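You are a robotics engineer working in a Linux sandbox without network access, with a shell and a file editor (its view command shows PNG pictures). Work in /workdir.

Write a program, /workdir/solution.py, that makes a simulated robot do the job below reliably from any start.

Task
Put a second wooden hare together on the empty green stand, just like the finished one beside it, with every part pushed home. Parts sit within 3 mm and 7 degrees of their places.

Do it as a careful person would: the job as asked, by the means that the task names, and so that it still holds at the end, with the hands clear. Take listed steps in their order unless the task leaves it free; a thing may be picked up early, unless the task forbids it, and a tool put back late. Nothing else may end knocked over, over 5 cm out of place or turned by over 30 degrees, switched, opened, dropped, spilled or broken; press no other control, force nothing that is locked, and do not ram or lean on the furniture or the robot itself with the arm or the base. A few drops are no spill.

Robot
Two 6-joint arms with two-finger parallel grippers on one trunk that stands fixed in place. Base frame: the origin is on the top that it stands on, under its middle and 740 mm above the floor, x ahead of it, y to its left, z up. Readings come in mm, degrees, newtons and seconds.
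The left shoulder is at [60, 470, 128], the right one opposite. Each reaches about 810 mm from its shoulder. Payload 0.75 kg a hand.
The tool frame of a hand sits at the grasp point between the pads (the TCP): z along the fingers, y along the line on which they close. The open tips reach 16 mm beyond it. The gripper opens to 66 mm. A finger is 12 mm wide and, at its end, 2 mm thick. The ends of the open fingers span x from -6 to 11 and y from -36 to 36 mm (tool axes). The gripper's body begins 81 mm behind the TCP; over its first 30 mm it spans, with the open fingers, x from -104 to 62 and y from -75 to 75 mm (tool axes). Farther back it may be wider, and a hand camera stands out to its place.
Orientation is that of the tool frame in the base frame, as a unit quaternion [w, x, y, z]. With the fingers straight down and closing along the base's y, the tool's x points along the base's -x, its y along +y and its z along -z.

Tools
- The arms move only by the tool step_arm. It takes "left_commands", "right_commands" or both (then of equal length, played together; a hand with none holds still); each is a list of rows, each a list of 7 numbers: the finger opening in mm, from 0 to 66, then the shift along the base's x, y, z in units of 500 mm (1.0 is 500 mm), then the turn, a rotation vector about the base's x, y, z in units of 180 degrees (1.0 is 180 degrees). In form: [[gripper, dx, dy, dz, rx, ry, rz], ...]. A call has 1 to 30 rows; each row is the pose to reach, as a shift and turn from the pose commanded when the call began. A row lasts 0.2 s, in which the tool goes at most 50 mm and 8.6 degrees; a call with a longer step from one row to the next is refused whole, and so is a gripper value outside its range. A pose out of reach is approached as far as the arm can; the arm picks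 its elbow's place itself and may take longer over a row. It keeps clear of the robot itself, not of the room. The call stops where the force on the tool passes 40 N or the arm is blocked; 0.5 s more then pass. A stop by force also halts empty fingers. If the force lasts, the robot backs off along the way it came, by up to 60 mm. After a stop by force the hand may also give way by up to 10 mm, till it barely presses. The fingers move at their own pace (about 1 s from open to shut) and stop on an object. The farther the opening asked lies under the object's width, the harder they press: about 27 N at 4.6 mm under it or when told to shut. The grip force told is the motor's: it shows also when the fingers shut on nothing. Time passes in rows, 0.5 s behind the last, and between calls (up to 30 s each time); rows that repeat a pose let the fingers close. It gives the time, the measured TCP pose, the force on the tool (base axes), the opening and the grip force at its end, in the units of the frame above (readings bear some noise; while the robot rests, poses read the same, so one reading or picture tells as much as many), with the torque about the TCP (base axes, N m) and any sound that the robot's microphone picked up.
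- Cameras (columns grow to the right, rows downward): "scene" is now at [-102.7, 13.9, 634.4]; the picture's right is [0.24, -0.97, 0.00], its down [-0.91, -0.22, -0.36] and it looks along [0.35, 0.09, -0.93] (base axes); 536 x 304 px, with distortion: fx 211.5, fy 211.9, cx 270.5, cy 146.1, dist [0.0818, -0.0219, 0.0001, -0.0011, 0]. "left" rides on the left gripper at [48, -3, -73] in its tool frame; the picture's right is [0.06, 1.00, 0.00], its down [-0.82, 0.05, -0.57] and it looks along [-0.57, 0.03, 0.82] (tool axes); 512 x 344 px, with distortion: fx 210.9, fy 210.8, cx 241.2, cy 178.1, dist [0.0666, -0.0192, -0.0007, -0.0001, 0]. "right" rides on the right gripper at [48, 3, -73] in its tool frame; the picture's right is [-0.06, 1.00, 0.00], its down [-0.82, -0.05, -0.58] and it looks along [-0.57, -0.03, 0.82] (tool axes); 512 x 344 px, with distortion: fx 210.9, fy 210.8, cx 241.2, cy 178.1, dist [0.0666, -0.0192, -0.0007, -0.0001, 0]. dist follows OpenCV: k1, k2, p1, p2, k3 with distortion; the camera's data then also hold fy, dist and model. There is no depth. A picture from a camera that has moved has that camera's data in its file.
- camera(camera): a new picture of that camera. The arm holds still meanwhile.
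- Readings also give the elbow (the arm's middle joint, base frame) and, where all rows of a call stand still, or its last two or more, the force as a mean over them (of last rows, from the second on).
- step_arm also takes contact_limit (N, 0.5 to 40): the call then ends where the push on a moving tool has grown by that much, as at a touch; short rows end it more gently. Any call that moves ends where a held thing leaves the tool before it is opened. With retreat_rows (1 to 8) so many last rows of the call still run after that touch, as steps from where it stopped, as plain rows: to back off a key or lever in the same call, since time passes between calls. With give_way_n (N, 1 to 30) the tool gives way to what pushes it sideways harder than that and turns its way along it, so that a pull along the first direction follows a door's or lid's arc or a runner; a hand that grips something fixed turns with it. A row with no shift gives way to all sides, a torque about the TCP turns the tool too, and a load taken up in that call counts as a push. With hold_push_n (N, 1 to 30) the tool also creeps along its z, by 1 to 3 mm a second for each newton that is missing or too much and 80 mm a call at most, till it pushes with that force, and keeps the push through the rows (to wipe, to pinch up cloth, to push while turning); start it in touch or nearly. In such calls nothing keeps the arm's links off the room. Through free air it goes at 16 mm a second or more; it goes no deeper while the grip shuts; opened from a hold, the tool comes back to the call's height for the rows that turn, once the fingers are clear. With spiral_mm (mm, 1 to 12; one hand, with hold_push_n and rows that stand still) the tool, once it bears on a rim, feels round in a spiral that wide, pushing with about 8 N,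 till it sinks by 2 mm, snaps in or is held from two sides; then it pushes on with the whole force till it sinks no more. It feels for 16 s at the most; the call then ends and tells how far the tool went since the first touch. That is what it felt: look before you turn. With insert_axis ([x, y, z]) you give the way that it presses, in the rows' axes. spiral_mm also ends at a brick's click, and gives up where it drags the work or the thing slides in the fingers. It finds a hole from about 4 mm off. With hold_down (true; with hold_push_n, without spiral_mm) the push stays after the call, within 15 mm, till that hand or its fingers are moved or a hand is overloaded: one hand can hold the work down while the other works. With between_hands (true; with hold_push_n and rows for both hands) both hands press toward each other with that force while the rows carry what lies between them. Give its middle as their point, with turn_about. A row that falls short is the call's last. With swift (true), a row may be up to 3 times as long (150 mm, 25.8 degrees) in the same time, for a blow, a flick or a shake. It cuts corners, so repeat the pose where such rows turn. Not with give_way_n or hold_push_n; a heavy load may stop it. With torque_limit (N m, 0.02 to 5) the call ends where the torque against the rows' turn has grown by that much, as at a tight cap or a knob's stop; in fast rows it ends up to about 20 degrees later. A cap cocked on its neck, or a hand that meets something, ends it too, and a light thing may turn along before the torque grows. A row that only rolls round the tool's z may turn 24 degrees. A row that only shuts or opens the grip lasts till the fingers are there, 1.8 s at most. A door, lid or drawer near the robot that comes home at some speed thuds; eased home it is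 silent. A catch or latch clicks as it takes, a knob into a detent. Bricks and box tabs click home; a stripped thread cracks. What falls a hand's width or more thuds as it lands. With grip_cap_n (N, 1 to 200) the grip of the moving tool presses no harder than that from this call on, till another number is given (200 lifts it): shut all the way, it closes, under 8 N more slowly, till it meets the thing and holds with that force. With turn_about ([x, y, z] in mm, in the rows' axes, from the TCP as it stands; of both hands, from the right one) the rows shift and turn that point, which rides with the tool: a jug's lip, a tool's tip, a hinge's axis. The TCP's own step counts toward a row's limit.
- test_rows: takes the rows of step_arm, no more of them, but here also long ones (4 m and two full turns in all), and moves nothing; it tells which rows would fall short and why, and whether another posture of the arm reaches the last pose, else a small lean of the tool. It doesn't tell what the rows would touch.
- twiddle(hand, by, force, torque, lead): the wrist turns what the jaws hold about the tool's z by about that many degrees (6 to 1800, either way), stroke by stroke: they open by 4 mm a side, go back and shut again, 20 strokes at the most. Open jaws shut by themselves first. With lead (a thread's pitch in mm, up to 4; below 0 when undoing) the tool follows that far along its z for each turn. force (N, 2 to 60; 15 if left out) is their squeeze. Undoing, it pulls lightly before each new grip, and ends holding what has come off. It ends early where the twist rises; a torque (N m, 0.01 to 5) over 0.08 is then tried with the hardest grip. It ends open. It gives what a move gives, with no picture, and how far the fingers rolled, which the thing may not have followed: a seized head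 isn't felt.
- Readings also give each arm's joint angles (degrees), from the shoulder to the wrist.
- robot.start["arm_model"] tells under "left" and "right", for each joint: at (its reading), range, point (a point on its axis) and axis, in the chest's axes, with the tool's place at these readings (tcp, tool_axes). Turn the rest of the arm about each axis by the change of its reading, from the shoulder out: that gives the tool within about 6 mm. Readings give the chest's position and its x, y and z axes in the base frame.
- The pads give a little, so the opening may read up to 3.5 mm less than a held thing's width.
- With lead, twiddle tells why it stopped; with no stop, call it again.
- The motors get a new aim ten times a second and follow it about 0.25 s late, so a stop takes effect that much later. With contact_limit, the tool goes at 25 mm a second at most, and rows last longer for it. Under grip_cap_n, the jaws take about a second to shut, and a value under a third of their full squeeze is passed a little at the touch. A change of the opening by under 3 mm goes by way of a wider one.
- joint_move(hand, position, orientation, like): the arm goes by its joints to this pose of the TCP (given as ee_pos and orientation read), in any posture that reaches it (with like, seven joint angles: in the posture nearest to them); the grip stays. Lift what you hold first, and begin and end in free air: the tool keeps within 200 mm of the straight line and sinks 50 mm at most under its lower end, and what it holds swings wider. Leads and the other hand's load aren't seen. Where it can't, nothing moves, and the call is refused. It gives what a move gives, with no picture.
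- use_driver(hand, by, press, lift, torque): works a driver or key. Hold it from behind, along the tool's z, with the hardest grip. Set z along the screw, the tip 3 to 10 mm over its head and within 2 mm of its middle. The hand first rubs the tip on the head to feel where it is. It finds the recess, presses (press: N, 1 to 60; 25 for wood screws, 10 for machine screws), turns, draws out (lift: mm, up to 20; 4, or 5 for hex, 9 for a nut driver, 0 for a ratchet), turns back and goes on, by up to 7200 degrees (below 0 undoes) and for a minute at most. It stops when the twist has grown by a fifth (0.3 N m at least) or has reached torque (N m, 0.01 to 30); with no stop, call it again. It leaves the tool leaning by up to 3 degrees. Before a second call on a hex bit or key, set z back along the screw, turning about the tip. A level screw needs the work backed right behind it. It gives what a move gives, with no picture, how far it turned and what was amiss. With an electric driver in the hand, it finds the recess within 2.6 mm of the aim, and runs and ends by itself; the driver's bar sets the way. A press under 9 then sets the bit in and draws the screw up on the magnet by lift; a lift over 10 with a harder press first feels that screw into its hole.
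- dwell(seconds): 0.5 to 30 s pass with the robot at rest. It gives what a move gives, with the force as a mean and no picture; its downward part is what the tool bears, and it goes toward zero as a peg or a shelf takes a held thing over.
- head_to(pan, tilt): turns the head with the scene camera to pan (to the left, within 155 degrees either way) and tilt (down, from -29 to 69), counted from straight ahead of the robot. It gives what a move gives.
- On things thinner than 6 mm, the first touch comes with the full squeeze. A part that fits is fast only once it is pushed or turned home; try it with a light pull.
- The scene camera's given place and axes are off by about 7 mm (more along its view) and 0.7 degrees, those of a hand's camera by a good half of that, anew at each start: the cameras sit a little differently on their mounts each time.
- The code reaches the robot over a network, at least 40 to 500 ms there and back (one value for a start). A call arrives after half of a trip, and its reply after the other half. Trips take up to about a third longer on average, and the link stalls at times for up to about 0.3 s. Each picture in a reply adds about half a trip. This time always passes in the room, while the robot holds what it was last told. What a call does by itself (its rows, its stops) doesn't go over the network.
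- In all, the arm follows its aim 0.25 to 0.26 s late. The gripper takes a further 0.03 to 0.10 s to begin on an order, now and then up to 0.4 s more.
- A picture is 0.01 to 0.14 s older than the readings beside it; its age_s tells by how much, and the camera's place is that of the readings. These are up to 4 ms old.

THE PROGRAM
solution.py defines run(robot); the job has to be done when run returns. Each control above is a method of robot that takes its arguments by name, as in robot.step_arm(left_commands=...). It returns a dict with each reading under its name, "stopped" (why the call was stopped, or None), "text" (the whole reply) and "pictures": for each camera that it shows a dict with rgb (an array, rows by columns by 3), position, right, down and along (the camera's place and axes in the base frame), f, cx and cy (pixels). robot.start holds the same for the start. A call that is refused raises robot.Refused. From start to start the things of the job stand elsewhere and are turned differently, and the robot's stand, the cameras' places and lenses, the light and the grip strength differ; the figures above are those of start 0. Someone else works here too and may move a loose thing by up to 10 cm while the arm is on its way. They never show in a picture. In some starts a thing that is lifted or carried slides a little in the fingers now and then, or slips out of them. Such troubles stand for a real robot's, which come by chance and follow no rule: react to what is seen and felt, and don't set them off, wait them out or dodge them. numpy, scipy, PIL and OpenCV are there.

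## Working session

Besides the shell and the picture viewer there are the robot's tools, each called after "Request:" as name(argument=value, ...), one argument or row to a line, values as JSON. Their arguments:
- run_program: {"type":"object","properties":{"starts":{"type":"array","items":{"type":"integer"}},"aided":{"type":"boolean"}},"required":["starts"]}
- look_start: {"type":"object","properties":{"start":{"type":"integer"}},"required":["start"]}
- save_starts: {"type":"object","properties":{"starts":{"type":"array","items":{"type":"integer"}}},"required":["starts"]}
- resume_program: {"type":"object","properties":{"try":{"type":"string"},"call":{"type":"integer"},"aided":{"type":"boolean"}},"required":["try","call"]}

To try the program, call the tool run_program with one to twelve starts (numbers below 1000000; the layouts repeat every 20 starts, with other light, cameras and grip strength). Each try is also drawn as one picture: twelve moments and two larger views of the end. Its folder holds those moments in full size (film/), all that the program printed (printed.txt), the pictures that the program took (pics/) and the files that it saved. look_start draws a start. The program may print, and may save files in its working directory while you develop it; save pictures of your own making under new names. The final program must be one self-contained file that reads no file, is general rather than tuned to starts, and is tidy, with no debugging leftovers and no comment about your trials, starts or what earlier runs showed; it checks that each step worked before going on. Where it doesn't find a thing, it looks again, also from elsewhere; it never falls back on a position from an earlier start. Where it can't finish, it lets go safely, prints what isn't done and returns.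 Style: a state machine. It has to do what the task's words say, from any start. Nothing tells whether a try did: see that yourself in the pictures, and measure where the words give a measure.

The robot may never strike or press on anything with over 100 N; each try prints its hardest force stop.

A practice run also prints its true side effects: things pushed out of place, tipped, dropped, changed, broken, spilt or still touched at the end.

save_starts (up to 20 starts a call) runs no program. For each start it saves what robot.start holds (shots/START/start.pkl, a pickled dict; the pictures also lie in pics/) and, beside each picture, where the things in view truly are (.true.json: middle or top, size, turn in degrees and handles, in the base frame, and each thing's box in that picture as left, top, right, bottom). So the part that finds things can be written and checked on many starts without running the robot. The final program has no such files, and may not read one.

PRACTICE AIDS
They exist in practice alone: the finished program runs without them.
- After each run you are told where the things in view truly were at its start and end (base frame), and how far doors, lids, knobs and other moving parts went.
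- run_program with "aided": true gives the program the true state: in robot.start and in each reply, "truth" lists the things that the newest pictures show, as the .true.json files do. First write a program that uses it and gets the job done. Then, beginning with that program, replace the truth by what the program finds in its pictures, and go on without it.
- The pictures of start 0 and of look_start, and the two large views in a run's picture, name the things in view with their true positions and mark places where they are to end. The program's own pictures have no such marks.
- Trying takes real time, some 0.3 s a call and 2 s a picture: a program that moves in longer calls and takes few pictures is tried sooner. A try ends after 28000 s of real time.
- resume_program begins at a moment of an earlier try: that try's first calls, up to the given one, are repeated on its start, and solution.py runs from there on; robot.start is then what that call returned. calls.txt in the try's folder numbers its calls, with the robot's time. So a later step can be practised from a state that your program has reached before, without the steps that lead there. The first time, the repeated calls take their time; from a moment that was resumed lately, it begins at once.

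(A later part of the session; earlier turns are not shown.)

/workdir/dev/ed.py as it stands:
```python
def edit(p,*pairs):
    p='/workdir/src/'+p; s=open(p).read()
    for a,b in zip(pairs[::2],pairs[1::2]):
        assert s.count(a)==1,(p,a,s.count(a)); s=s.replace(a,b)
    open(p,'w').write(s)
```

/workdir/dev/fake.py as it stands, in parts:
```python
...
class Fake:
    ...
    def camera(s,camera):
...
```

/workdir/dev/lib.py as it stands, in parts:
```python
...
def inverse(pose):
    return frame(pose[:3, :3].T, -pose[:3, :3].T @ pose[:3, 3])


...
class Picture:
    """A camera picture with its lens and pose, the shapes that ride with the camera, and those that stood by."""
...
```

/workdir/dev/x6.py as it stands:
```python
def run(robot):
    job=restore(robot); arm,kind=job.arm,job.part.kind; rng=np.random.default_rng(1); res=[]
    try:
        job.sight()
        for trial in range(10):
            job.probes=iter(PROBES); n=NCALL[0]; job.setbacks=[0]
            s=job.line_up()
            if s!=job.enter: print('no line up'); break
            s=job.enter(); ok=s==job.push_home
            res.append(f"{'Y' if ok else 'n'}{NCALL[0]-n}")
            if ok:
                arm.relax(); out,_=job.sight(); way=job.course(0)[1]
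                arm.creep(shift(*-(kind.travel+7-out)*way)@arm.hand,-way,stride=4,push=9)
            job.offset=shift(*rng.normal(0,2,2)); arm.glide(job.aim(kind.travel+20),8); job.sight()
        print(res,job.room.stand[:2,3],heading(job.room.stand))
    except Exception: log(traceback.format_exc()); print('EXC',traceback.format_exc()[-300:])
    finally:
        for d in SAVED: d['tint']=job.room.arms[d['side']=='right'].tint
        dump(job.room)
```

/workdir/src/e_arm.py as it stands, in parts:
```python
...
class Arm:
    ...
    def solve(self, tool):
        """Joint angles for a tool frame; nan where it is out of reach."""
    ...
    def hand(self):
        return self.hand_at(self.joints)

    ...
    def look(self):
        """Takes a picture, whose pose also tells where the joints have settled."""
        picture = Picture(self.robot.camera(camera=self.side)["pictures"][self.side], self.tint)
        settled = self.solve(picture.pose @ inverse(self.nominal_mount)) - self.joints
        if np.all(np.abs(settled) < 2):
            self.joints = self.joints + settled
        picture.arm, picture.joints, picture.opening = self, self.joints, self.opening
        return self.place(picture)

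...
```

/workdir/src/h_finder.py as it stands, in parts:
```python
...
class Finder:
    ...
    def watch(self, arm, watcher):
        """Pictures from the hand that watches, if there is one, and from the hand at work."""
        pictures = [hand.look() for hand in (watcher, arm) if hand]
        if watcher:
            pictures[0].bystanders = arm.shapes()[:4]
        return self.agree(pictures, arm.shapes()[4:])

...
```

```bash
cd /workdir/dev; python - <<'EOF'
from ed import edit
edit('e_arm.py','''        """Takes a picture, whose pose also tells where the joints have settled."""
        picture = Picture(self.robot.camera(camera=self.side)["pictures"][self.side], self.tint)
        settled = self.solve(picture.pose @ inverse(self.nominal_mount)) - self.joints
        if np.all(np.abs(settled) < 2):
            self.joints = self.joints + settled
''','''        picture = Picture(self.robot.camera(camera=self.side)["pictures"][self.side], self.tint)
''')
edit('h_finder.py','''        pictures = [hand.look() for hand in (watcher, arm) if hand]
''','''        pictures = [hand.look() for hand in (arm, watcher) if hand][::-1]
''')
EOF
python build.py hooks.py x3.py state.py x6.py
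```

```text
(no output)
```

Request:
resume_program(
  try="020_start38",
  call=464,
  aided=true,
)

```text
start 38: the program ran to its end; ended at 1241 s after 340 calls; force stops 0; side effects: wh collar is still touched; picture: runs/025_start38/film.png
truly, at the start (base frame, mm): hare feet middle [102.0, -155.0, 5.0], turned 133.0 degrees; hare body middle [332.0, 263.0, 48.0], turned 1.0 degrees; hare arm middle [323.0, -202.0, 26.0], turned 61.0 degrees; hare arm middle [367.0, 161.0, 11.0], turned 29.0 degrees; bow collar middle [344.0, -142.0, 9.0], turned -119.0 degrees; hare head middle [369.0, -34.0, 17.0], turned 85.0 degrees; hare ear middle [200.0, 178.0, 39.0], turned 90.0 degrees; hare ear middle [200.0, 230.0, 39.0], turned 90.0 degrees; peg egg middle [422.0, 170.0, 13.0], turned 74.0 degrees; hare stand middle [240.0, 70.0, 27.0], turned 90.0 degrees; project board middle [245.0, 70.0, 10.0], turned 90.0 degrees; finished wooden hare middle [240.0, 332.0, 98.0], turned 90.0 degrees
truly, at the end (base frame, mm): hare feet middle [246.0, 70.0, 27.0], turned 90.0 degrees; hare body middle [226.0, 70.0, 73.0], turned 90.0 degrees; hare arm middle [230.0, 48.0, 62.0], turned -90.0 degrees; hare arm middle [231.0, 92.0, 62.0], turned 90.0 degrees; bow collar middle [232.0, 65.0, 139.0], turned 89.0 degrees; hare head middle [369.0, -34.0, 17.0], turned 85.0 degrees; hare ear middle [200.0, 178.0, 39.0], turned 90.0 degrees; hare ear middle [200.0, 230.0, 39.0], turned 90.0 degrees; peg egg middle [260.0, 109.0, 33.0], turned 0.0 degrees; hare stand middle [240.0, 70.0, 27.0], turned 90.0 degrees; project board middle [245.0, 70.0, 10.0], turned 90.0 degrees; finished wooden hare middle [240.0, 332.0, 98.0], turned 90.0 degrees
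['Y27', 'Y24', 'Y23', 'Y18', 'Y22', 'n27', 'Y29', 'Y26', 'n32', 'Y26'] [245.28  66.65] -0.4052337347602634
```

```bash
cd /workdir; wc -l src/*; ls dev
```

```text
    85 src/a_geometry.py
   139 src/b_shapes.py
   223 src/c_parts.py
   350 src/d_vision.py
   316 src/e_arm.py
   165 src/f_room.py
   145 src/g_planner.py
   396 src/h_finder.py
   354 src/i_job.py
  2173 total
a.log
an10.py
an11.py
an3.pkl
an3.py
an3b.py
an4.py
an5.py
an6.pkl
an6.py
an7.py
an8.py
an9.py
ba1.pkl
ba1.py
ba2.py
base.py
bias.py
build.py
col1.py
det1.py
e1.py
e2.py
e3.py
e4.py
e5.py
e6.py
e7.py
ed.py
eg1.py
eg2.py
eg3.pkl
eg3.py
eg4.py
fake.py
fit_finger.py
fit_hare.py
fit_parts.py
fit_stand.py
fs1.py
fs2.py
fz.py
hooks.py
id1.pkl
id1.py
idp1.py
jm1.py
jm2.py
jm3.py
lag1.py
lag2.py
lag3.py
lag4.py
lag5.pkl
lag5.py
lag6.py
lag7.py
lag8.py
lg.sh
lib.py
mlp.npy
models0.py
mont.py
mv.py
ov.py
pa.log
pa.npy
paint.npy
par0.pkl
par1.pkl
pb.log
pb.npy
pl1.py
pl2.py
pl2b.py
pl3.py
plot.py
post.py
pt1.py
pt2.py
pt3.py
pt4.py
pt5.py
rr.py
rs.py
sf.py
sf_all.py
sf_board.py
sf_body.py
sf_hare.py
show.py
show.sh
show2.py
sim.py
sl1.py
sm.py
src_016
src_019
src_020
st1.py
st2.py
st3.py
st4.py
st5.py
st6.py
state.py
t1.py
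t2.py
t3.py
t4.py
t5.py
t6.py
trk.py
tw1.py
tw2.py
vis0.py
wall1.py
x1.py
x2.py
x3.py
x4.py
x5.py
x6.py
zm.py
```

```bash
cd /workdir; cat src/i_job.py
```

```text
# ---------------------------------------------------------------- the job

TRIES = 8
HOME = 1.4
# How to hold a part on each attempt to enter its seat: aside in two directions, and twisted.
PROBES = (0, 0, 0), (0, 0, 0), (0, 0, 3.5), (0, 0, -3.5), (0.8, 0, 0), (-0.8, 0, 0), (0, 0.8, 0), (0, -0.8, 0)


class Job:
    """The state machine. Each state is a method that returns the next state, or None at the end."""

    def __init__(self, robot):
        self.robot, self.room = robot, Room([Arm(robot, "left"), Arm(robot, "right")])
        self.finder = Finder(robot, self.room)
        self.tries, self.setbacks, self.standing_out = Counter(), [], {}
        self.arm = self.watcher = self.part = self.grasp = self.planner = None
        self.origin = self.target = self.seat = self.offset = self.probes = None
        self.calibrated, self.watch_posts = False, []

    def run(self):
        state = self.survey
        while state:
            try:
                state = state()
            except (Blocked, self.robot.Refused) as trouble:
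                print("Setback:", trouble)
                state = self.recover

    def may_try(self, what, limit):
        self.tries[what] += 1
        return self.tries[what] <= limit

    # ---- finding out and choosing

    def survey(self):
        """Finds the stand, calibrates the arms on it and finds the parts."""
        if not self.may_try("survey", 3):
            return self.finish
        if not any(self.finder.find_stands(self.finder.overview(pan)) for pan in (0, 25, -25)):
            return self.survey
        pictures = self.finder.calibrate()
        if pictures is None:
            return self.survey
        self.calibrated = True
        self.finder.search(pictures, 2)
        return self.choose

    def choose(self):
        """Decides which part is next and how to take it up."""
        room, finder = self.room, self.finder
        due = [kind for kind in KINDS if room.free_seats(kind) and self.tries[kind] < TRIES * len(kind.seats)
               and not (kind in NEEDS and room.free_seats(NEEDS[kind]))]
        if not due:
            return self.review
        kind = due[0]
        self.tries[kind] += 1
        overview = finder.take_stock()
        finder.search([overview], 2, finder.clutter)
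        if not any(part.kind is kind for part in room.loose):
            finder.search([finder.overview()] + finder.sweep(), 5)
        parts = [part for part in room.loose if part.kind is kind]
        for part in sorted(parts, key=lambda part: part.pose[2, 2]):
            self.planner = Planner(room, part, finder.free_spots(overview, part), self.setbacks)
            grip = self.planner.first_grip()
            if grip:
                self.part, (self.arm, self.grasp, self.arm.grip) = part, grip
                return self.pick
        self.tries[kind] += 2
        if parts:
            return self.choose
        room.set_fitted(room.fitted + [(kind, room.free_seats(kind)[0])])
        return self.examine

    # ---- handling a part

    def pick(self):
        """Takes the part up, and measures how it sits in the fingers."""
        arm, part, grasp, finder = self.arm, self.part, self.grasp, self.finder
        self.setbacks.append((arm, part.pose @ grasp.hand))
        self.room.travel(arm, part.pose @ grasp.hand @ shift(z=-APPROACH))
        for back in (16, 0):
            if finder.see_loose(arm, part) < FAINT:
                self.room.loose.remove(part)
                self.withdraw(0 if back else APPROACH - 16)
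                return self.choose
            hand = part.pose @ grasp.hand
            if back:
                arm.glide(hand @ shift(z=-back))
        if arm.creep(hand, hand[:3, 2], stride=4, push=4, spread=0.5) > 2.5:
            raise Blocked(f"the fingers did not get round the {part.kind.name}")
        arm.relax()
        opening = arm.opening
        arm.set_grip(0)
        if not max(3, grasp.width - 5) < arm.opening < grasp.width + 4:
            arm.set_grip(opening)
            self.room.loose.remove(part)
            raise Blocked(f"the grip missed the {part.kind.name}")
        in_hand = inverse(arm.hand) @ part.pose
        part.in_hand = shift(y=-(in_hand @ grasp.hand)[1, 3]) @ in_hand
        arm.load, part.width, part.twists = part, arm.opening, 0.0
        self.origin, self.watch_posts, self.tries["carry"] = part.pose, [], 0
        if part.engaged:
            self.draw_out()
        else:
            arm.glide(shift(z=22) @ arm.hand, 8)
        part.engaged = False
        finder.see_held([arm.look()], part)
        self.setbacks.pop()
        return self.carry

    def draw_out(self):
        """Pulls the held part gently out of a slot or off its seat."""
        arm, kind = self.arm, self.part.kind
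        way = -(arm.hand @ self.part.in_hand)[:3, :3] @ kind.way
        if arm.creep(shift(*(kind.travel + 6) * way) @ arm.hand, way, stride=4, push=9) > 5:
            raise Blocked(f"the {kind.name} did not come free")

    def carry(self):
        """Decides where the held part goes."""
        self.target, self.seat = self.planner.destination(self.arm, self.grasp, self.may_try("carry", 3))
        if self.target:
            return self.approach
        if self.seat is None or self.tries["carry"] > 5:
            self.seat = self.origin
        return self.set_down if self.tries["carry"] < 8 else self.let_go

    def set_down(self):
        """Puts the part on a free spot, to be taken up anew."""
        arm, part = self.arm, self.part
        self.room.travel(arm, shift(z=25) @ self.seat @ inverse(part.in_hand))
        self.finder.see_held([arm.look()], part)
        arm.glide(shift(z=9) @ self.seat @ inverse(part.in_hand))
        arm.creep(shift(z=-12) @ self.seat @ inverse(part.in_hand), -Z, push=2.5, spread=0.8)
        return self.let_go

    def let_go(self):
        """Leaves the part where it is, as a loose one."""
        part = self.part
        self.release()
        part.certainty = stiffness((3, 3, 2, 5, 5, 5))
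        if self.finder.see_loose(self.arm, part) < SEEN:
            self.room.loose.remove(part)
        return self.choose

    def release(self):
        """Opens the fingers as far as there is room, and draws them back."""
        arm, part = self.arm, self.part
        arm.relax()
        part.pose, part.in_hand, arm.load = arm.hand @ part.in_hand, None, None
        things = self.room.things(part)
        openings = [min(arm.opening + spare, MAX_OPENING) for spare in (16, 11, 7)]
        arm.set_grip(next((wide for wide in openings if clearance(hand_shapes(arm.hand, wide), things, 1) >= 1), openings[-1]))
        self.withdraw(APPROACH)

    def withdraw(self, distance):
        """Draws the hand back along its fingers, or as far as the arm can."""
        arm = self.arm
        for back in np.arange(distance, 0, -8):
            if arm.slack(arm.joints_for(arm.hand @ shift(z=-back))) > 0:
                return arm.glide(arm.hand @ shift(z=-back), 12)

    # ---- putting a part in

    def sight(self):
        """Looks at the held part and its seat. Returns how far it is out of the seat, and its offset to the side."""
        kind, (number, spin) = self.part.kind, self.target
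        self.seat = self.finder.see_seat(self.arm, self.watcher, number) @ spin
        miss = carry(inverse(self.seat) @ self.part.pose, kind.joint) - kind.joint
        return -miss @ kind.way, miss - (miss @ kind.way) * kind.way

    def aim(self, out):
        """The pose of the hand that holds the part so far out of its seat."""
        return self.seat @ shift(*-out * self.part.kind.way) @ self.offset @ inverse(self.part.in_hand)

    def course(self, out):
        """That pose, the way into the seat, and the point of the hand that enters first."""
        kind = self.part.kind
        return self.aim(out), self.seat[:3, :3] @ kind.way, carry(self.part.in_hand, kind.joint)

    def approach(self):
        """Brings the part before its seat, and the other hand's camera to its side."""
        arm, kind = self.arm, self.part.kind
        self.seat, self.offset = self.planner.seated(*self.target), np.eye(4)
        self.probes = iter(PROBES)
        self.setbacks.append((arm, self.aim(0)))
        self.room.travel(arm, self.aim(kind.travel + HOVER))
        hands = [self.aim(kind.travel + 5), self.aim(0), self.aim(0) @ shift(z=-APPROACH), arm.hand]
        point = carry(self.seat, kind.joint - (kind.travel + 5) * kind.way)
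        self.watcher = self.finder.post_watcher(arm, point, hands, self.watch_posts)
        if self.watcher:
            self.watch_posts.append(self.watcher.camera_at(self.watcher.joints)[:3, 3])
        self.sight()
        return self.line_up

    def line_up(self):
        """Holds the part just short of its seat, squarely before it."""
        arm, kind, probe = self.arm, self.part.kind, next(self.probes, None)
        if probe is None:
            raise Blocked(f"the {kind.name} would not enter its seat")
        self.offset = shift(*np.dot(probe[:2], [X, np.cross(kind.way, X)])) @ turn(kind.way, probe[2])
        for _ in range(4):
            if norm(difference(self.aim(0), arm.hand)[3:]) > 14:
                self.setbacks.pop()
                self.watch_posts = []
                return self.carry
            arm.glide(self.aim(kind.travel + 14), 8)
            self.sight()
            miss = difference(self.aim(kind.travel + 14), arm.hand, carry(self.part.in_hand, kind.joint))
            if norm(miss[:3]) < 5 and norm(miss[3:]) < 5:
                return self.enter
        raise Blocked(f"the {kind.name} could not be lined up")

    def enter(self):
        """Centres the part on its seat, and feels it in by a few millimetres."""
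        arm, kind = self.arm, self.part.kind
        for depth, push in ((-6, 3), (4.5, 3), (4.5, 4.5)):
            arm.thread(*self.course(kind.travel), depth, push)
            out, aside = self.sight()
            if out < kind.travel - 2.5 and norm(aside) < 3:
                self.offset[:3, 3] = aside
                return self.push_home
        arm.relax()
        arm.glide(shift(*-14 * self.course(0)[1]) @ arm.hand, 8)
        return self.line_up

    def push_home(self):
        """Slides the part to the end of its seat and lets go of it."""
        for _ in range(3):
            self.arm.creep(*self.course(-2 if self.part.kind.way[2] else -1), stride=3, push=3, spread=0.7)
            out, self.offset[:3, 3] = self.sight()
            if out < 1.6:
                break
        self.release()
        self.setbacks.pop()
        self.room.loose.remove(self.part)
        self.room.set_fitted(self.room.fitted + [(self.part.kind, self.target[0])])
        return self.check

    # ---- checking

    def check(self):
        """Looks at the part that was last put in, from where the hands are."""
        kind, number = self.room.fitted[-1]
        found, out = self.finder.judge(self.finder.watch(self.arm, self.watcher), kind, number)
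        home = found.score > 0.3 and found.count > 30 and out < (3.5 if kind is ARM else HOME)
        return self.choose if home else self.examine

    def examine(self):
        """Looks at the part that was last put in, from two new sides."""
        room, (kind, number) = self.room, self.room.fitted[-1]
        point = carry(room.stand @ kind.seats[number], kind.shape.middle)
        self.assess(self.finder.view_hare(point, 2, 170, (kind, number)), kind, number)
        return self.press

    def assess(self, pictures, kind, number):
        """Notes what is to be done about a part of the hare: nothing, pressing it in, or putting it in anew."""
        room = self.room
        if not pictures:
            return
        found, out = self.finder.judge(pictures, kind, number)
        self.standing_out.pop((kind, number), None)
        if found.count < 25 or found.score > SEEN and out < HOME:
            return
        if found.score > SEEN and kind is ARM:
            self.standing_out[kind, number] = out
        elif kind not in [NEEDS.get(other) for other, _ in room.fitted]:
            room.set_fitted([entry for entry in room.fitted if entry != (kind, number)])
            if found.score > SEEN:
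                room.loose.append(Part(kind, found.pose, stiffness((2, 2, 2, 2, 2, 2)), engaged=True))

    def press(self):
        """Pushes an arm of the hare that stands out home with the shut fingertips."""
        room = self.room
        entry = next((entry for entry in self.standing_out if self.may_try(entry, 5)), None)
        if entry is None:
            return self.choose
        kind, number = entry
        planner, seat = Planner(room, Part(kind, None, None), [], self.setbacks), room.stand @ kind.seats[number]
        choice = cheapest(product(room.arms, pokes()), lambda arm, poke: planner.awkwardness(arm, seat @ poke.hand),
                          lambda arm, poke: planner.fitting(arm, poke, seat))[1]
        if choice is None:
            return self.press
        arm, poke = self.arm, _ = choice

        def aim(out):
            return room.stand @ kind.seats[number] @ shift(*-out * kind.way) @ poke.hand

        self.setbacks.append((arm, aim(0)))
        arm.set_grip(30)
        room.travel(arm, aim(kind.travel + HOVER))
        self.finder.agree([arm.look()])
        arm.set_grip(0)
        arm.glide(aim(self.standing_out[entry] + 6), 8)
        arm.creep(aim(-0.7 - 0.7 * self.tries[entry]), seat[:3, :3] @ kind.way, spread=0.8)
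        arm.relax()
        arm.glide(aim(kind.travel + HOVER))
        self.setbacks.pop()
        del self.standing_out[entry]
        return self.press

    def review(self):
        """Looks at the whole hare from all round."""
        room = self.room
        if not self.may_try("review", 7):
            return self.finish
        pictures = self.finder.view_hare(carry(room.stand, [-10, 0, 85]), 4, 220)
        before = len(room.fitted)
        for kind, number in room.fitted[::-1]:
            self.assess(pictures, kind, number)
        to_press = any(self.tries[entry] < 5 for entry in self.standing_out)
        return self.press if to_press or len(room.fitted) < before else self.finish

    # ---- trouble and the end

    def recover(self):
        """Gets clear after a move that failed."""
        room, arm = self.room, self.arm
        if not self.may_try("recover", 30):
            return self.finish
        if not self.calibrated:
            return self.survey
        if arm is None:
            return self.choose
        arm.relax()
        if arm.load and arm.opening < 0.6 * arm.load.width:
            room.loose.remove(arm.load)
            arm.load = None
        if arm.load is None:
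            self.withdraw(APPROACH if arm.hand[2, 3] < 200 else 0)
            return self.choose
        if self.may_try(("back off", self.part.kind, self.tries[self.part.kind], self.tries["carry"]), 2):
            if self.part.engaged or clearance(arm.shapes()[4:], [(room.hare, room.stand)]) < 5:
                self.draw_out()
            elif arm.hand[2, 3] < 60:
                arm.glide(shift(z=25) @ arm.hand, 8)
        return self.carry

    def finish(self):
        """Takes the hands away and tells what is not done."""
        room = self.room
        for arm in room.arms:
            try:
                if arm.load:
                    self.release()
                room.park(arm)
            except Blocked as trouble:
                print(f"The {arm.side} arm could not park:", trouble)
        undone = [f"{kind.name} not fitted" for kind in KINDS for _ in room.free_seats(kind)]
        undone += [f"{kind.name} stands {out:.1f} mm out" for (kind, _), out in self.standing_out.items()]
        print("Not done: " + ", ".join(undone) if undone else "The hare is complete.")


def run(robot):
    Job(robot).run()
```

```bash
cd /workdir; cat src/a_geometry.py src/e_arm.py
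```

```text
"""Puts the second wooden hare together on the empty green stand.

Lengths are in mm, angles in degrees, and poses are 4 x 4 matrices in the base frame.
"""
import copy
from collections import Counter, namedtuple
from dataclasses import dataclass
from functools import cached_property, lru_cache
from itertools import islice, product
from operator import itemgetter

import cv2
import numpy as np
from scipy.interpolate import CubicSpline
from scipy.linalg import block_diag
from scipy.ndimage import gaussian_filter, gaussian_filter1d, maximum_filter, uniform_filter1d
from scipy.optimize import least_squares
from scipy.spatial import ConvexHull
from scipy.spatial.transform import Rotation
from scipy.special import softmax

# ---------------------------------------------------------------- geometry

X, Y, Z = np.eye(3)


def shift(x=0.0, y=0.0, z=0.0):
    pose = np.eye(4)
    pose[:3, 3] = x, y, z
    return pose


def turn(axis, degrees):
    pose = np.eye(4)
    pose[:3, :3] = cv2.Rodrigues(np.asarray(axis, float) * np.radians(degrees))[0]
    return pose


def frame(rotation, origin):
    pose = shift(*origin)
    pose[:3, :3] = rotation
    return pose


def inverse(pose):
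    return frame(pose[:3, :3].T, -pose[:3, :3].T @ pose[:3, 3])


def carry(pose, points):
    return np.asarray(points) @ pose[:3, :3].T + pose[:3, 3]


def rotation_vector(matrix):
    return Rotation.from_matrix(matrix[:3, :3]).as_rotvec(degrees=True)


def nudge(pose, step, pivot=(0, 0, 0)):
    """The pose shifted by step[:3] and turned by step[3:] about a point of its own."""
    rotation = turn(step[3:], 1)[:3, :3] @ pose[:3, :3]
    return frame(rotation, carry(pose, pivot) + step[:3] - rotation @ pivot)


def difference(pose, other, pivot=(0, 0, 0)):
    """The step that nudges other into pose."""
    return np.r_[carry(pose, pivot) - carry(other, pivot), rotation_vector(pose @ inverse(other))]


def norm(vectors):
    return np.linalg.norm(vectors, axis=-1)


def unit(vectors):
    return vectors / np.maximum(norm(vectors), 1e-9)[..., None]


def angle_between(a, b):
    return np.degrees(np.arccos(np.clip(unit(a) @ unit(b), -1, 1)))


def heading(pose):
    return np.degrees(np.arctan2(pose[1, 0], pose[0, 0]))


def levelled(pose):
    return shift(*pose[:2, 3]) @ turn(Z, heading(pose))
# ---------------------------------------------------------------- arms

UPPER_ARM, FOREARM, HAND = np.array([59.55, 0, 300]), 300.0, 199.7
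JOINT_RANGE = np.array([[-40, 125], [-55, 70], [2, 178], [-175, 175], [12, 126], [-175, 175]], float)
TOOL_TO_HAND = shift(2.9, 0, 16.5)
MAX_OPENING = 66.0


class Blocked(Exception):
    """A move did not get where it was meant to."""


class Arm:
    """One arm: its kinematics, its calibration, and moves that make up for the play of its joints."""

    def __init__(self, robot, side):
        self.robot, self.side = robot, side
        self.sign = 1.0 if side == "right" else -1.0
        self.shoulder = np.add(robot.start["chest position"], robot.start["arm_model"][side]["point"][1])
        self.offsets = np.zeros(6)
        self.lag, self.looseness = np.zeros(6), np.ones(6)
        self.strain = np.zeros(3)
        self.grip = MAX_OPENING
        self.read(robot.start)
        self.nominal_mount = inverse(self.tool(self.joints)) @ Picture(robot.start["pictures"][side]).pose
        self.mount = self.nominal_mount
        self.camera_to_hand = inverse(self.mount) @ TOOL_TO_HAND
        self.rest = self.joints_for(shift(330, -430 * self.sign, 270) @ DOWN)
        self.tint = BOARD_TINT
        self.load = None

    def read(self, reply):
        w, x, y, z = reply[self.side + "_orientation"]
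        tool = frame(Rotation.from_quat([x, y, z, w]).as_matrix(), reply[self.side + "_ee_pos"])
        told = np.delete(reply[self.side + "_joint angles"], 2)
        joints = self.solve(tool)
        self.joints = joints if np.all(np.abs(joints - told) < 2) else told
        self.opening = reply[self.side + "_gripper_width"]
        self.force = np.array(reply.get(self.side + "_mean force", reply[self.side + "_force"]))
        self.reply = reply

    def links(self, joints):
        """Elbow, wrist and tool frame at these joint angles."""
        waist = shift(*self.shoulder) @ turn(Z, self.sign * joints[0])
        elbow = waist @ turn(Y, joints[1]) @ shift(*UPPER_ARM) @ turn(Y, joints[2] - 90)
        wrist = elbow @ shift(FOREARM) @ turn(X, self.sign * joints[3]) @ turn(Y, joints[4])
        return elbow, wrist, wrist @ turn(X, self.sign * joints[5]) @ shift(HAND) @ turn(Y, 90)

    def tool(self, joints):
        return self.links(joints)[2]

    def solve(self, tool):
        """Joint angles for a tool frame; nan where it is out of reach."""
        wrist = tool[:3, 3] - HAND * tool[:3, 2] - self.shoulder
        upper = norm(UPPER_ARM)
        cosine = (wrist @ wrist - upper ** 2 - FOREARM ** 2) / (2 * upper * FOREARM)
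        if abs(cosine) > 1:
            return np.full(6, np.nan)
        bend = np.arccos(cosine)
        lean = np.arctan2(norm(wrist[:2]), wrist[2]) - np.arctan2(FOREARM * np.sin(bend), upper + FOREARM * cosine)
        crank = np.arctan2(UPPER_ARM[0], UPPER_ARM[2])
        waist, shoulder, elbow = np.degrees([np.arctan2(wrist[1], wrist[0]), lean - crank, bend + crank])
        m = (turn(Z, waist) @ turn(Y, shoulder + elbow - 90)).T[:3, :3] @ (tool @ turn(Y, -90))[:3, :3]
        roll, pitch, spin = np.degrees([np.arctan2(m[1, 0], -m[2, 0]), np.arccos(np.clip(m[0, 0], -1, 1)),
                                        np.arctan2(m[0, 1], m[0, 2])])
        return np.array([self.sign * waist, shoulder, elbow, self.sign * roll, pitch, self.sign * spin])

    def camera_at(self, joints):
        return self.tool(joints + self.offsets) @ self.mount

    def hand_at(self, joints):
        return self.camera_at(joints) @ self.camera_to_hand

    @property
    def hand(self):
        return self.hand_at(self.joints)

    def joints_for(self, hand):
        return self.solve(hand @ inverse(self.mount @ self.camera_to_hand)) - self.offsets

    def slack(self, joints):
        """Degrees to the nearest joint limit; negative where the posture is out of reach."""
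        if np.isnan(joints).any():
            return -1.0
        stretched = joints[2] - 25
        return min(np.min(joints - JOINT_RANGE[:, 0]), np.min(JOINT_RANGE[:, 1] - joints), stretched)

    def levers(self, joints):
        """How far the upper arm and the forearm reach out."""
        shoulder, elbow = np.radians(np.cumsum(joints[1:3]))
        return UPPER_ARM @ [np.cos(shoulder), 0, np.sin(shoulder)], FOREARM * np.sin(elbow)

    def sag(self, joints):
        """By how much each joint sinks from its command under the arm's weight."""
        upper, fore = self.levers(joints)
        return np.array([0, 0.0031 * upper + 0.0017 * fore, 0.0015 * fore, 0, 0, 0])

    def play(self, joints):
        """By how much each joint trails its command; the shoulder's grows with its load."""
        return self.looseness * [0.12, np.clip(0.1 + 0.0016 * sum(self.levers(joints)), 0.4, 0.95), 0.4, 0.2, 0.22, 0.15]

    def gauge(self):
        """Measures the play of the shoulder and the elbow by rocking them to and fro."""
        swing, lost = np.array([0, -2.8, 2.2, 0, 0, 0]), []
        for sign in (1, -1, 1, -1, 1):
            before = self.joints
            step = difference(self.tool(before + sign * swing), self.tool(before))
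            self.call([step / 2, step, step])
            lost.append(np.abs(swing) - np.abs(self.joints - before))
        self.looseness[1:3] *= 0.92 * (np.mean(lost[1:], 0) / 2 / self.play(self.joints))[1:3].clip(0.4, 1.4)
        self.lag = np.where(swing, np.sign(swing) * self.play(self.joints), self.lag)

    def call(self, rows, **options):
        rows = [[float(self.grip), *map(float, np.r_[row[:3] / 500, row[3:] / 180])] for row in rows]
        try:
            reply = self.robot.step_arm(**{self.side + "_commands": rows}, **options)
        except self.robot.Refused as refusal:
            raise Blocked(str(refusal)) from refusal
        self.read(reply)
        if self.load and self.opening < 0.6 * self.load.width:
            raise Blocked(f"the {self.load.kind.name} slipped out of the fingers")
        return reply

    def follow(self, path, pace=45.0, settle=0, ease=False):
        """Runs through a list of joint angles, pace mm a row at most, and stays at the last for some rows.

        With ease, joints that stay are left in the middle of their play, where they stay put best.
        """
        aims = [self.joints + self.lag - self.sag(self.joints)]
        self.lag = self.lag * (not ease)
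        for last, joints in zip([self.joints, *path], path):
            self.lag = np.where(np.abs(joints - last) > 0.03, np.sign(joints - last) * self.play(joints), self.lag)
            aims.append(joints + self.lag - self.sag(joints))
        rows = []
        for last, aim in zip(aims, aims[1:]):
            count = 1
            while True:
                poses = [self.tool(last + (aim - last) * k / count) for k in range(count + 1)]
                steps = np.array([difference(b, a) for a, b in zip(poses, poses[1:])])
                excess = max(norm(steps[:, :3]).max() / pace, norm(steps[:, 3:]).max() / 8.2)
                if excess <= 1:
                    break
                count = max(count + 1, int(count * excess))
            rows += poses[1:]
        origin, rows = self.tool(aims[0]), rows + rows[-1:] * settle
        while rows:
            now, rows = rows[:21], rows[21:]
            stopped = self.call([difference(row, origin) for row in now])["stopped"]
            if stopped:
                self.lag = np.zeros(6)
                raise Blocked(stopped)
            origin = now[-1]

    def line(self, hand, step=8.0):
        """Joint angles along the straight line from here to a pose of the hand."""
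        start = self.hand
        change = difference(hand, start)
        count = int(max(norm(change[:3]) / step, norm(change[3:]) / 6)) + 1
        path = [self.joints_for(nudge(start, change * (k + 1) / count)) for k in range(count)]
        if np.isnan(path).any():
            raise Blocked("out of reach")
        return path

    def glide(self, hand, pace=15.0):
        self.strain = np.zeros(3)
        self.follow(self.line(hand, min(pace, 8)), pace, 1)

    def effect(self, point):
        """How a degree of each joint shifts a point of the hand and turns the hand."""
        return np.array([difference(self.hand_at(self.joints + 0.1 * e), self.hand, point) / 0.1 for e in np.eye(6)]).T

    def correction(self, miss, point, spread):
        """The joint step that best makes up for a small miss of a point of the hand.

        Every joint that moves adds some scatter, and one that turns back through its play adds more,
        so only those are moved that are worth it.
        """
        error, effect = miss / spread, self.effect(point) / spread[:, None]
        options, backlash = [], 0.05 + 0.25 * self.play(self.joints)
        for moved in map(np.array, product((True, False), repeat=6)):
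            columns, step = effect[:, moved], np.zeros(6)
            step[moved] = np.linalg.solve(columns.T @ columns + 0.02 * np.eye(moved.sum()), columns.T @ error)
            scatter = moved * np.where(step * self.lag >= 0, 0.05, backlash)
            options.append((np.sum((error - effect @ step) ** 2) + np.sum((effect * scatter) ** 2), step))
        return min(options, key=itemgetter(0))[1]

    def stroke(self, way, point):
        """The joint step that takes a point of the hand 1 mm along a way: of the shoulder alone, if that will do."""
        effect = self.effect(point)
        if abs(unit(effect[:3, 1]) @ way) > 0.93:
            return np.eye(6)[1] / (effect[:3, 1] @ way)
        return np.linalg.solve(effect, np.r_[way, 0, 0, 0])

    def thread(self, hand, way, point, depth, push):
        """Feeds a point of the hand to a depth through a mouth, at which it is when the hand has this pose.

        The stroke waits near the mouth, and on its rim, while the other joints take aim.
        """
        def remaining():
            return difference(hand, self.hand, point)[:3] @ way

        spread = np.r_[0.25 + 0.9 * np.abs(way), 1.5 - 0.8 * np.abs(way)]
        behind, left, patience = self.strain @ way, remaining(), 9
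        for _ in range(30):
            stroke, held_up = self.stroke(way, point), behind > 1.5 and -1.5 < left < 1.5
            miss = difference(hand, self.hand_at(self.joints + max(left, 0) * stroke), point)
            miss[:3] -= (miss[:3] @ way) * way
            aim = self.correction(miss, point, spread) * (np.abs(miss / spread).max() > 1.6 and (left > 0.3 or held_up))
            if left < 0.8 - depth:
                break
            if aim.any() and left < 7 and patience > 0:
                step, patience = 0, patience - (2 if held_up else 1)
            elif behind > (push if self.force @ way < -3.5 else push + 4):
                break
            else:
                step, aim = 2.2, aim * (left >= 7)
            self.follow([self.joints + aim + step * stroke], ease=True)
            done, left = left - remaining(), remaining()
            behind = behind / 3 if done > max(0.6 * step, 0.8) else behind + (step - done) * (step > 0)
        self.strain = behind * way

    def creep(self, hand, way, point=(0, 0, 0), stride=2.0, push=3.5, spread=0.4):
        """Inches along a way toward a pose of the hand, keeping a point of it on that line.

        A hand that is held up only pushes straight on, till it is push mm behind its orders. Returns the distance left.
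        """
        def remaining():
            return difference(hand, self.hand, point)[:3] @ way

        spread = np.r_[spread + 0.3 * np.abs(way), 0.8, 0.8, 0.8]
        behind, left = 0.0, remaining()
        for _ in range(int(max(left, 0) / stride + push) + 7):
            bearing = self.force @ way < -3.5
            if left < 0.7 or behind > (push if bearing else push + 4):
                break
            step = min(left, stride)
            goal = shift(*step * way) @ self.hand if behind > 1 else shift(*(step - left) * way) @ hand
            self.follow([self.joints + self.correction(difference(goal, self.hand, point), point, spread)])
            done, left = left - remaining(), remaining()
            behind = behind + step - done if done < 0.6 * step else behind / 3
        self.strain = self.strain + behind * way
        return left

    def relax(self):
        """Takes back the orders that the hand could not follow, so that it stops pressing."""
        strain, self.strain = self.strain, np.zeros(3)
        if norm(strain) > 1:
            self.call([np.r_[-strain, 0, 0, 0]])
        height = self.hand[2, 3]
        for _ in range(6):
            if self.force[2] > 4.5 and self.hand[2, 3] < height + 0.6:
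                self.call([np.r_[2.5 * Z, 0, 0, 0]])

        self.grip = float(np.clip(opening, 0, MAX_OPENING))
        self.call([np.zeros(6)])

    def shapes(self, joints=None, opening=None):
        """The hand, the forearm and what the hand holds, as they would be at these joint angles."""
        joints = self.joints if joints is None else joints
        elbow, _, tool = self.links(joints + self.offsets)
        hand = tool @ self.mount @ self.camera_to_hand
        held = [(self.load.kind.shape, hand @ self.load.in_hand)] if self.load else []
        return hand_shapes(hand, self.opening if opening is None else opening) + [(FOREARM_SHAPE, elbow)] + held

    def look(self):
        picture = Picture(self.robot.camera(camera=self.side)["pictures"][self.side], self.tint)
        picture.arm, picture.joints, picture.opening = self, self.joints, self.opening
        return self.place(picture)

    def place(self, picture):
        """Gives one of this arm's pictures its pose according to the calibration."""
        picture.pose = self.camera_at(picture.joints)
        picture.riders = hand_shapes(self.camera_to_hand, picture.opening)[:2]
        return picture

    def viewpoint(self, target, azimuth, elevation, distance, squint=27):
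        """The pose of the hand whose camera sees a point so many degrees off the fingers' direction."""
        hand = turn(Z, azimuth) @ turn(Y, elevation + squint - 90) @ DOWN
        eye = target - distance * (turn(Z, azimuth) @ turn(Y, elevation))[:3, 0]
        return shift(*(eye - (hand @ inverse(self.camera_to_hand))[:3, 3])) @ hand

    def find_fingers(self, pictures):
        """Measures how the camera sits on the hand, from the open fingers in its pictures."""
        view = copy.copy(pictures[0])
        view.pose, view.riders = np.eye(4), []
        view.image = np.mean([picture.image for picture in pictures], 0)
        view.paints = np.broadcast_to(np.uint8(255 / (1 + (view.image.mean(2) / 105) ** 6)), view.paints.shape)
        ends, roots = fingers(round(view.opening, 1))
        pose = inverse(self.nominal_mount) @ TOOL_TO_HAND
        pose = shortlist([view], ends, [shift(z=depth) @ pose for depth in range(-20, 21, 2)], grid(16, 1.5), 1)[0]
        for reaches in ((8, 6, 4), (4, 3, 2, 2)):
            pose = fit([view], ends, pose, stiffness((4, 4, 4, 0.2, 0.2, 0.2)), [(roots, pose)], reaches).pose
        self.camera_to_hand = pose
        self.mount = TOOL_TO_HAND @ inverse(pose)


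def calibrate(arms, sightings, stand):
    """Finds joint offsets and camera mounts under which all sightings show the stand in one place.

    A sighting is an arm, its joint angles, the stand's pose in its camera, and a weighting matrix.
    """
    seats = [TOOL_TO_HAND @ inverse(arm.camera_to_hand) for arm in arms]
    spread = np.r_[np.tile([1, 1, 1, 2.5, 1.5, 2, 1.5, 1.5, 1.5, 0.4, 0.4, 0.4], len(arms)), 10, 10, 3]

    def misfit(values):
        for arm, seat, own in zip(arms, seats, values[:-3].reshape(-1, 12)):
            arm.offsets, arm.mount = own[:6], nudge(seat, own[6:], inverse(seat)[:3, 3])
        pose = nudge(stand, np.r_[values[-3:-1], 0, 0, 0, values[-1]])
        errors = [weight @ difference(arm.camera_at(joints) @ seen, pose, STAND.middle)
                  for arm, joints, seen, weight in sightings]
        return np.concatenate([*errors, values / spread])

    values = least_squares(misfit, np.zeros(len(spread)), loss="soft_l1", xtol=1e-4).x
    misfit(values)
    return nudge(stand, np.r_[values[-3:-1], 0, 0, 0, values[-1]])
```

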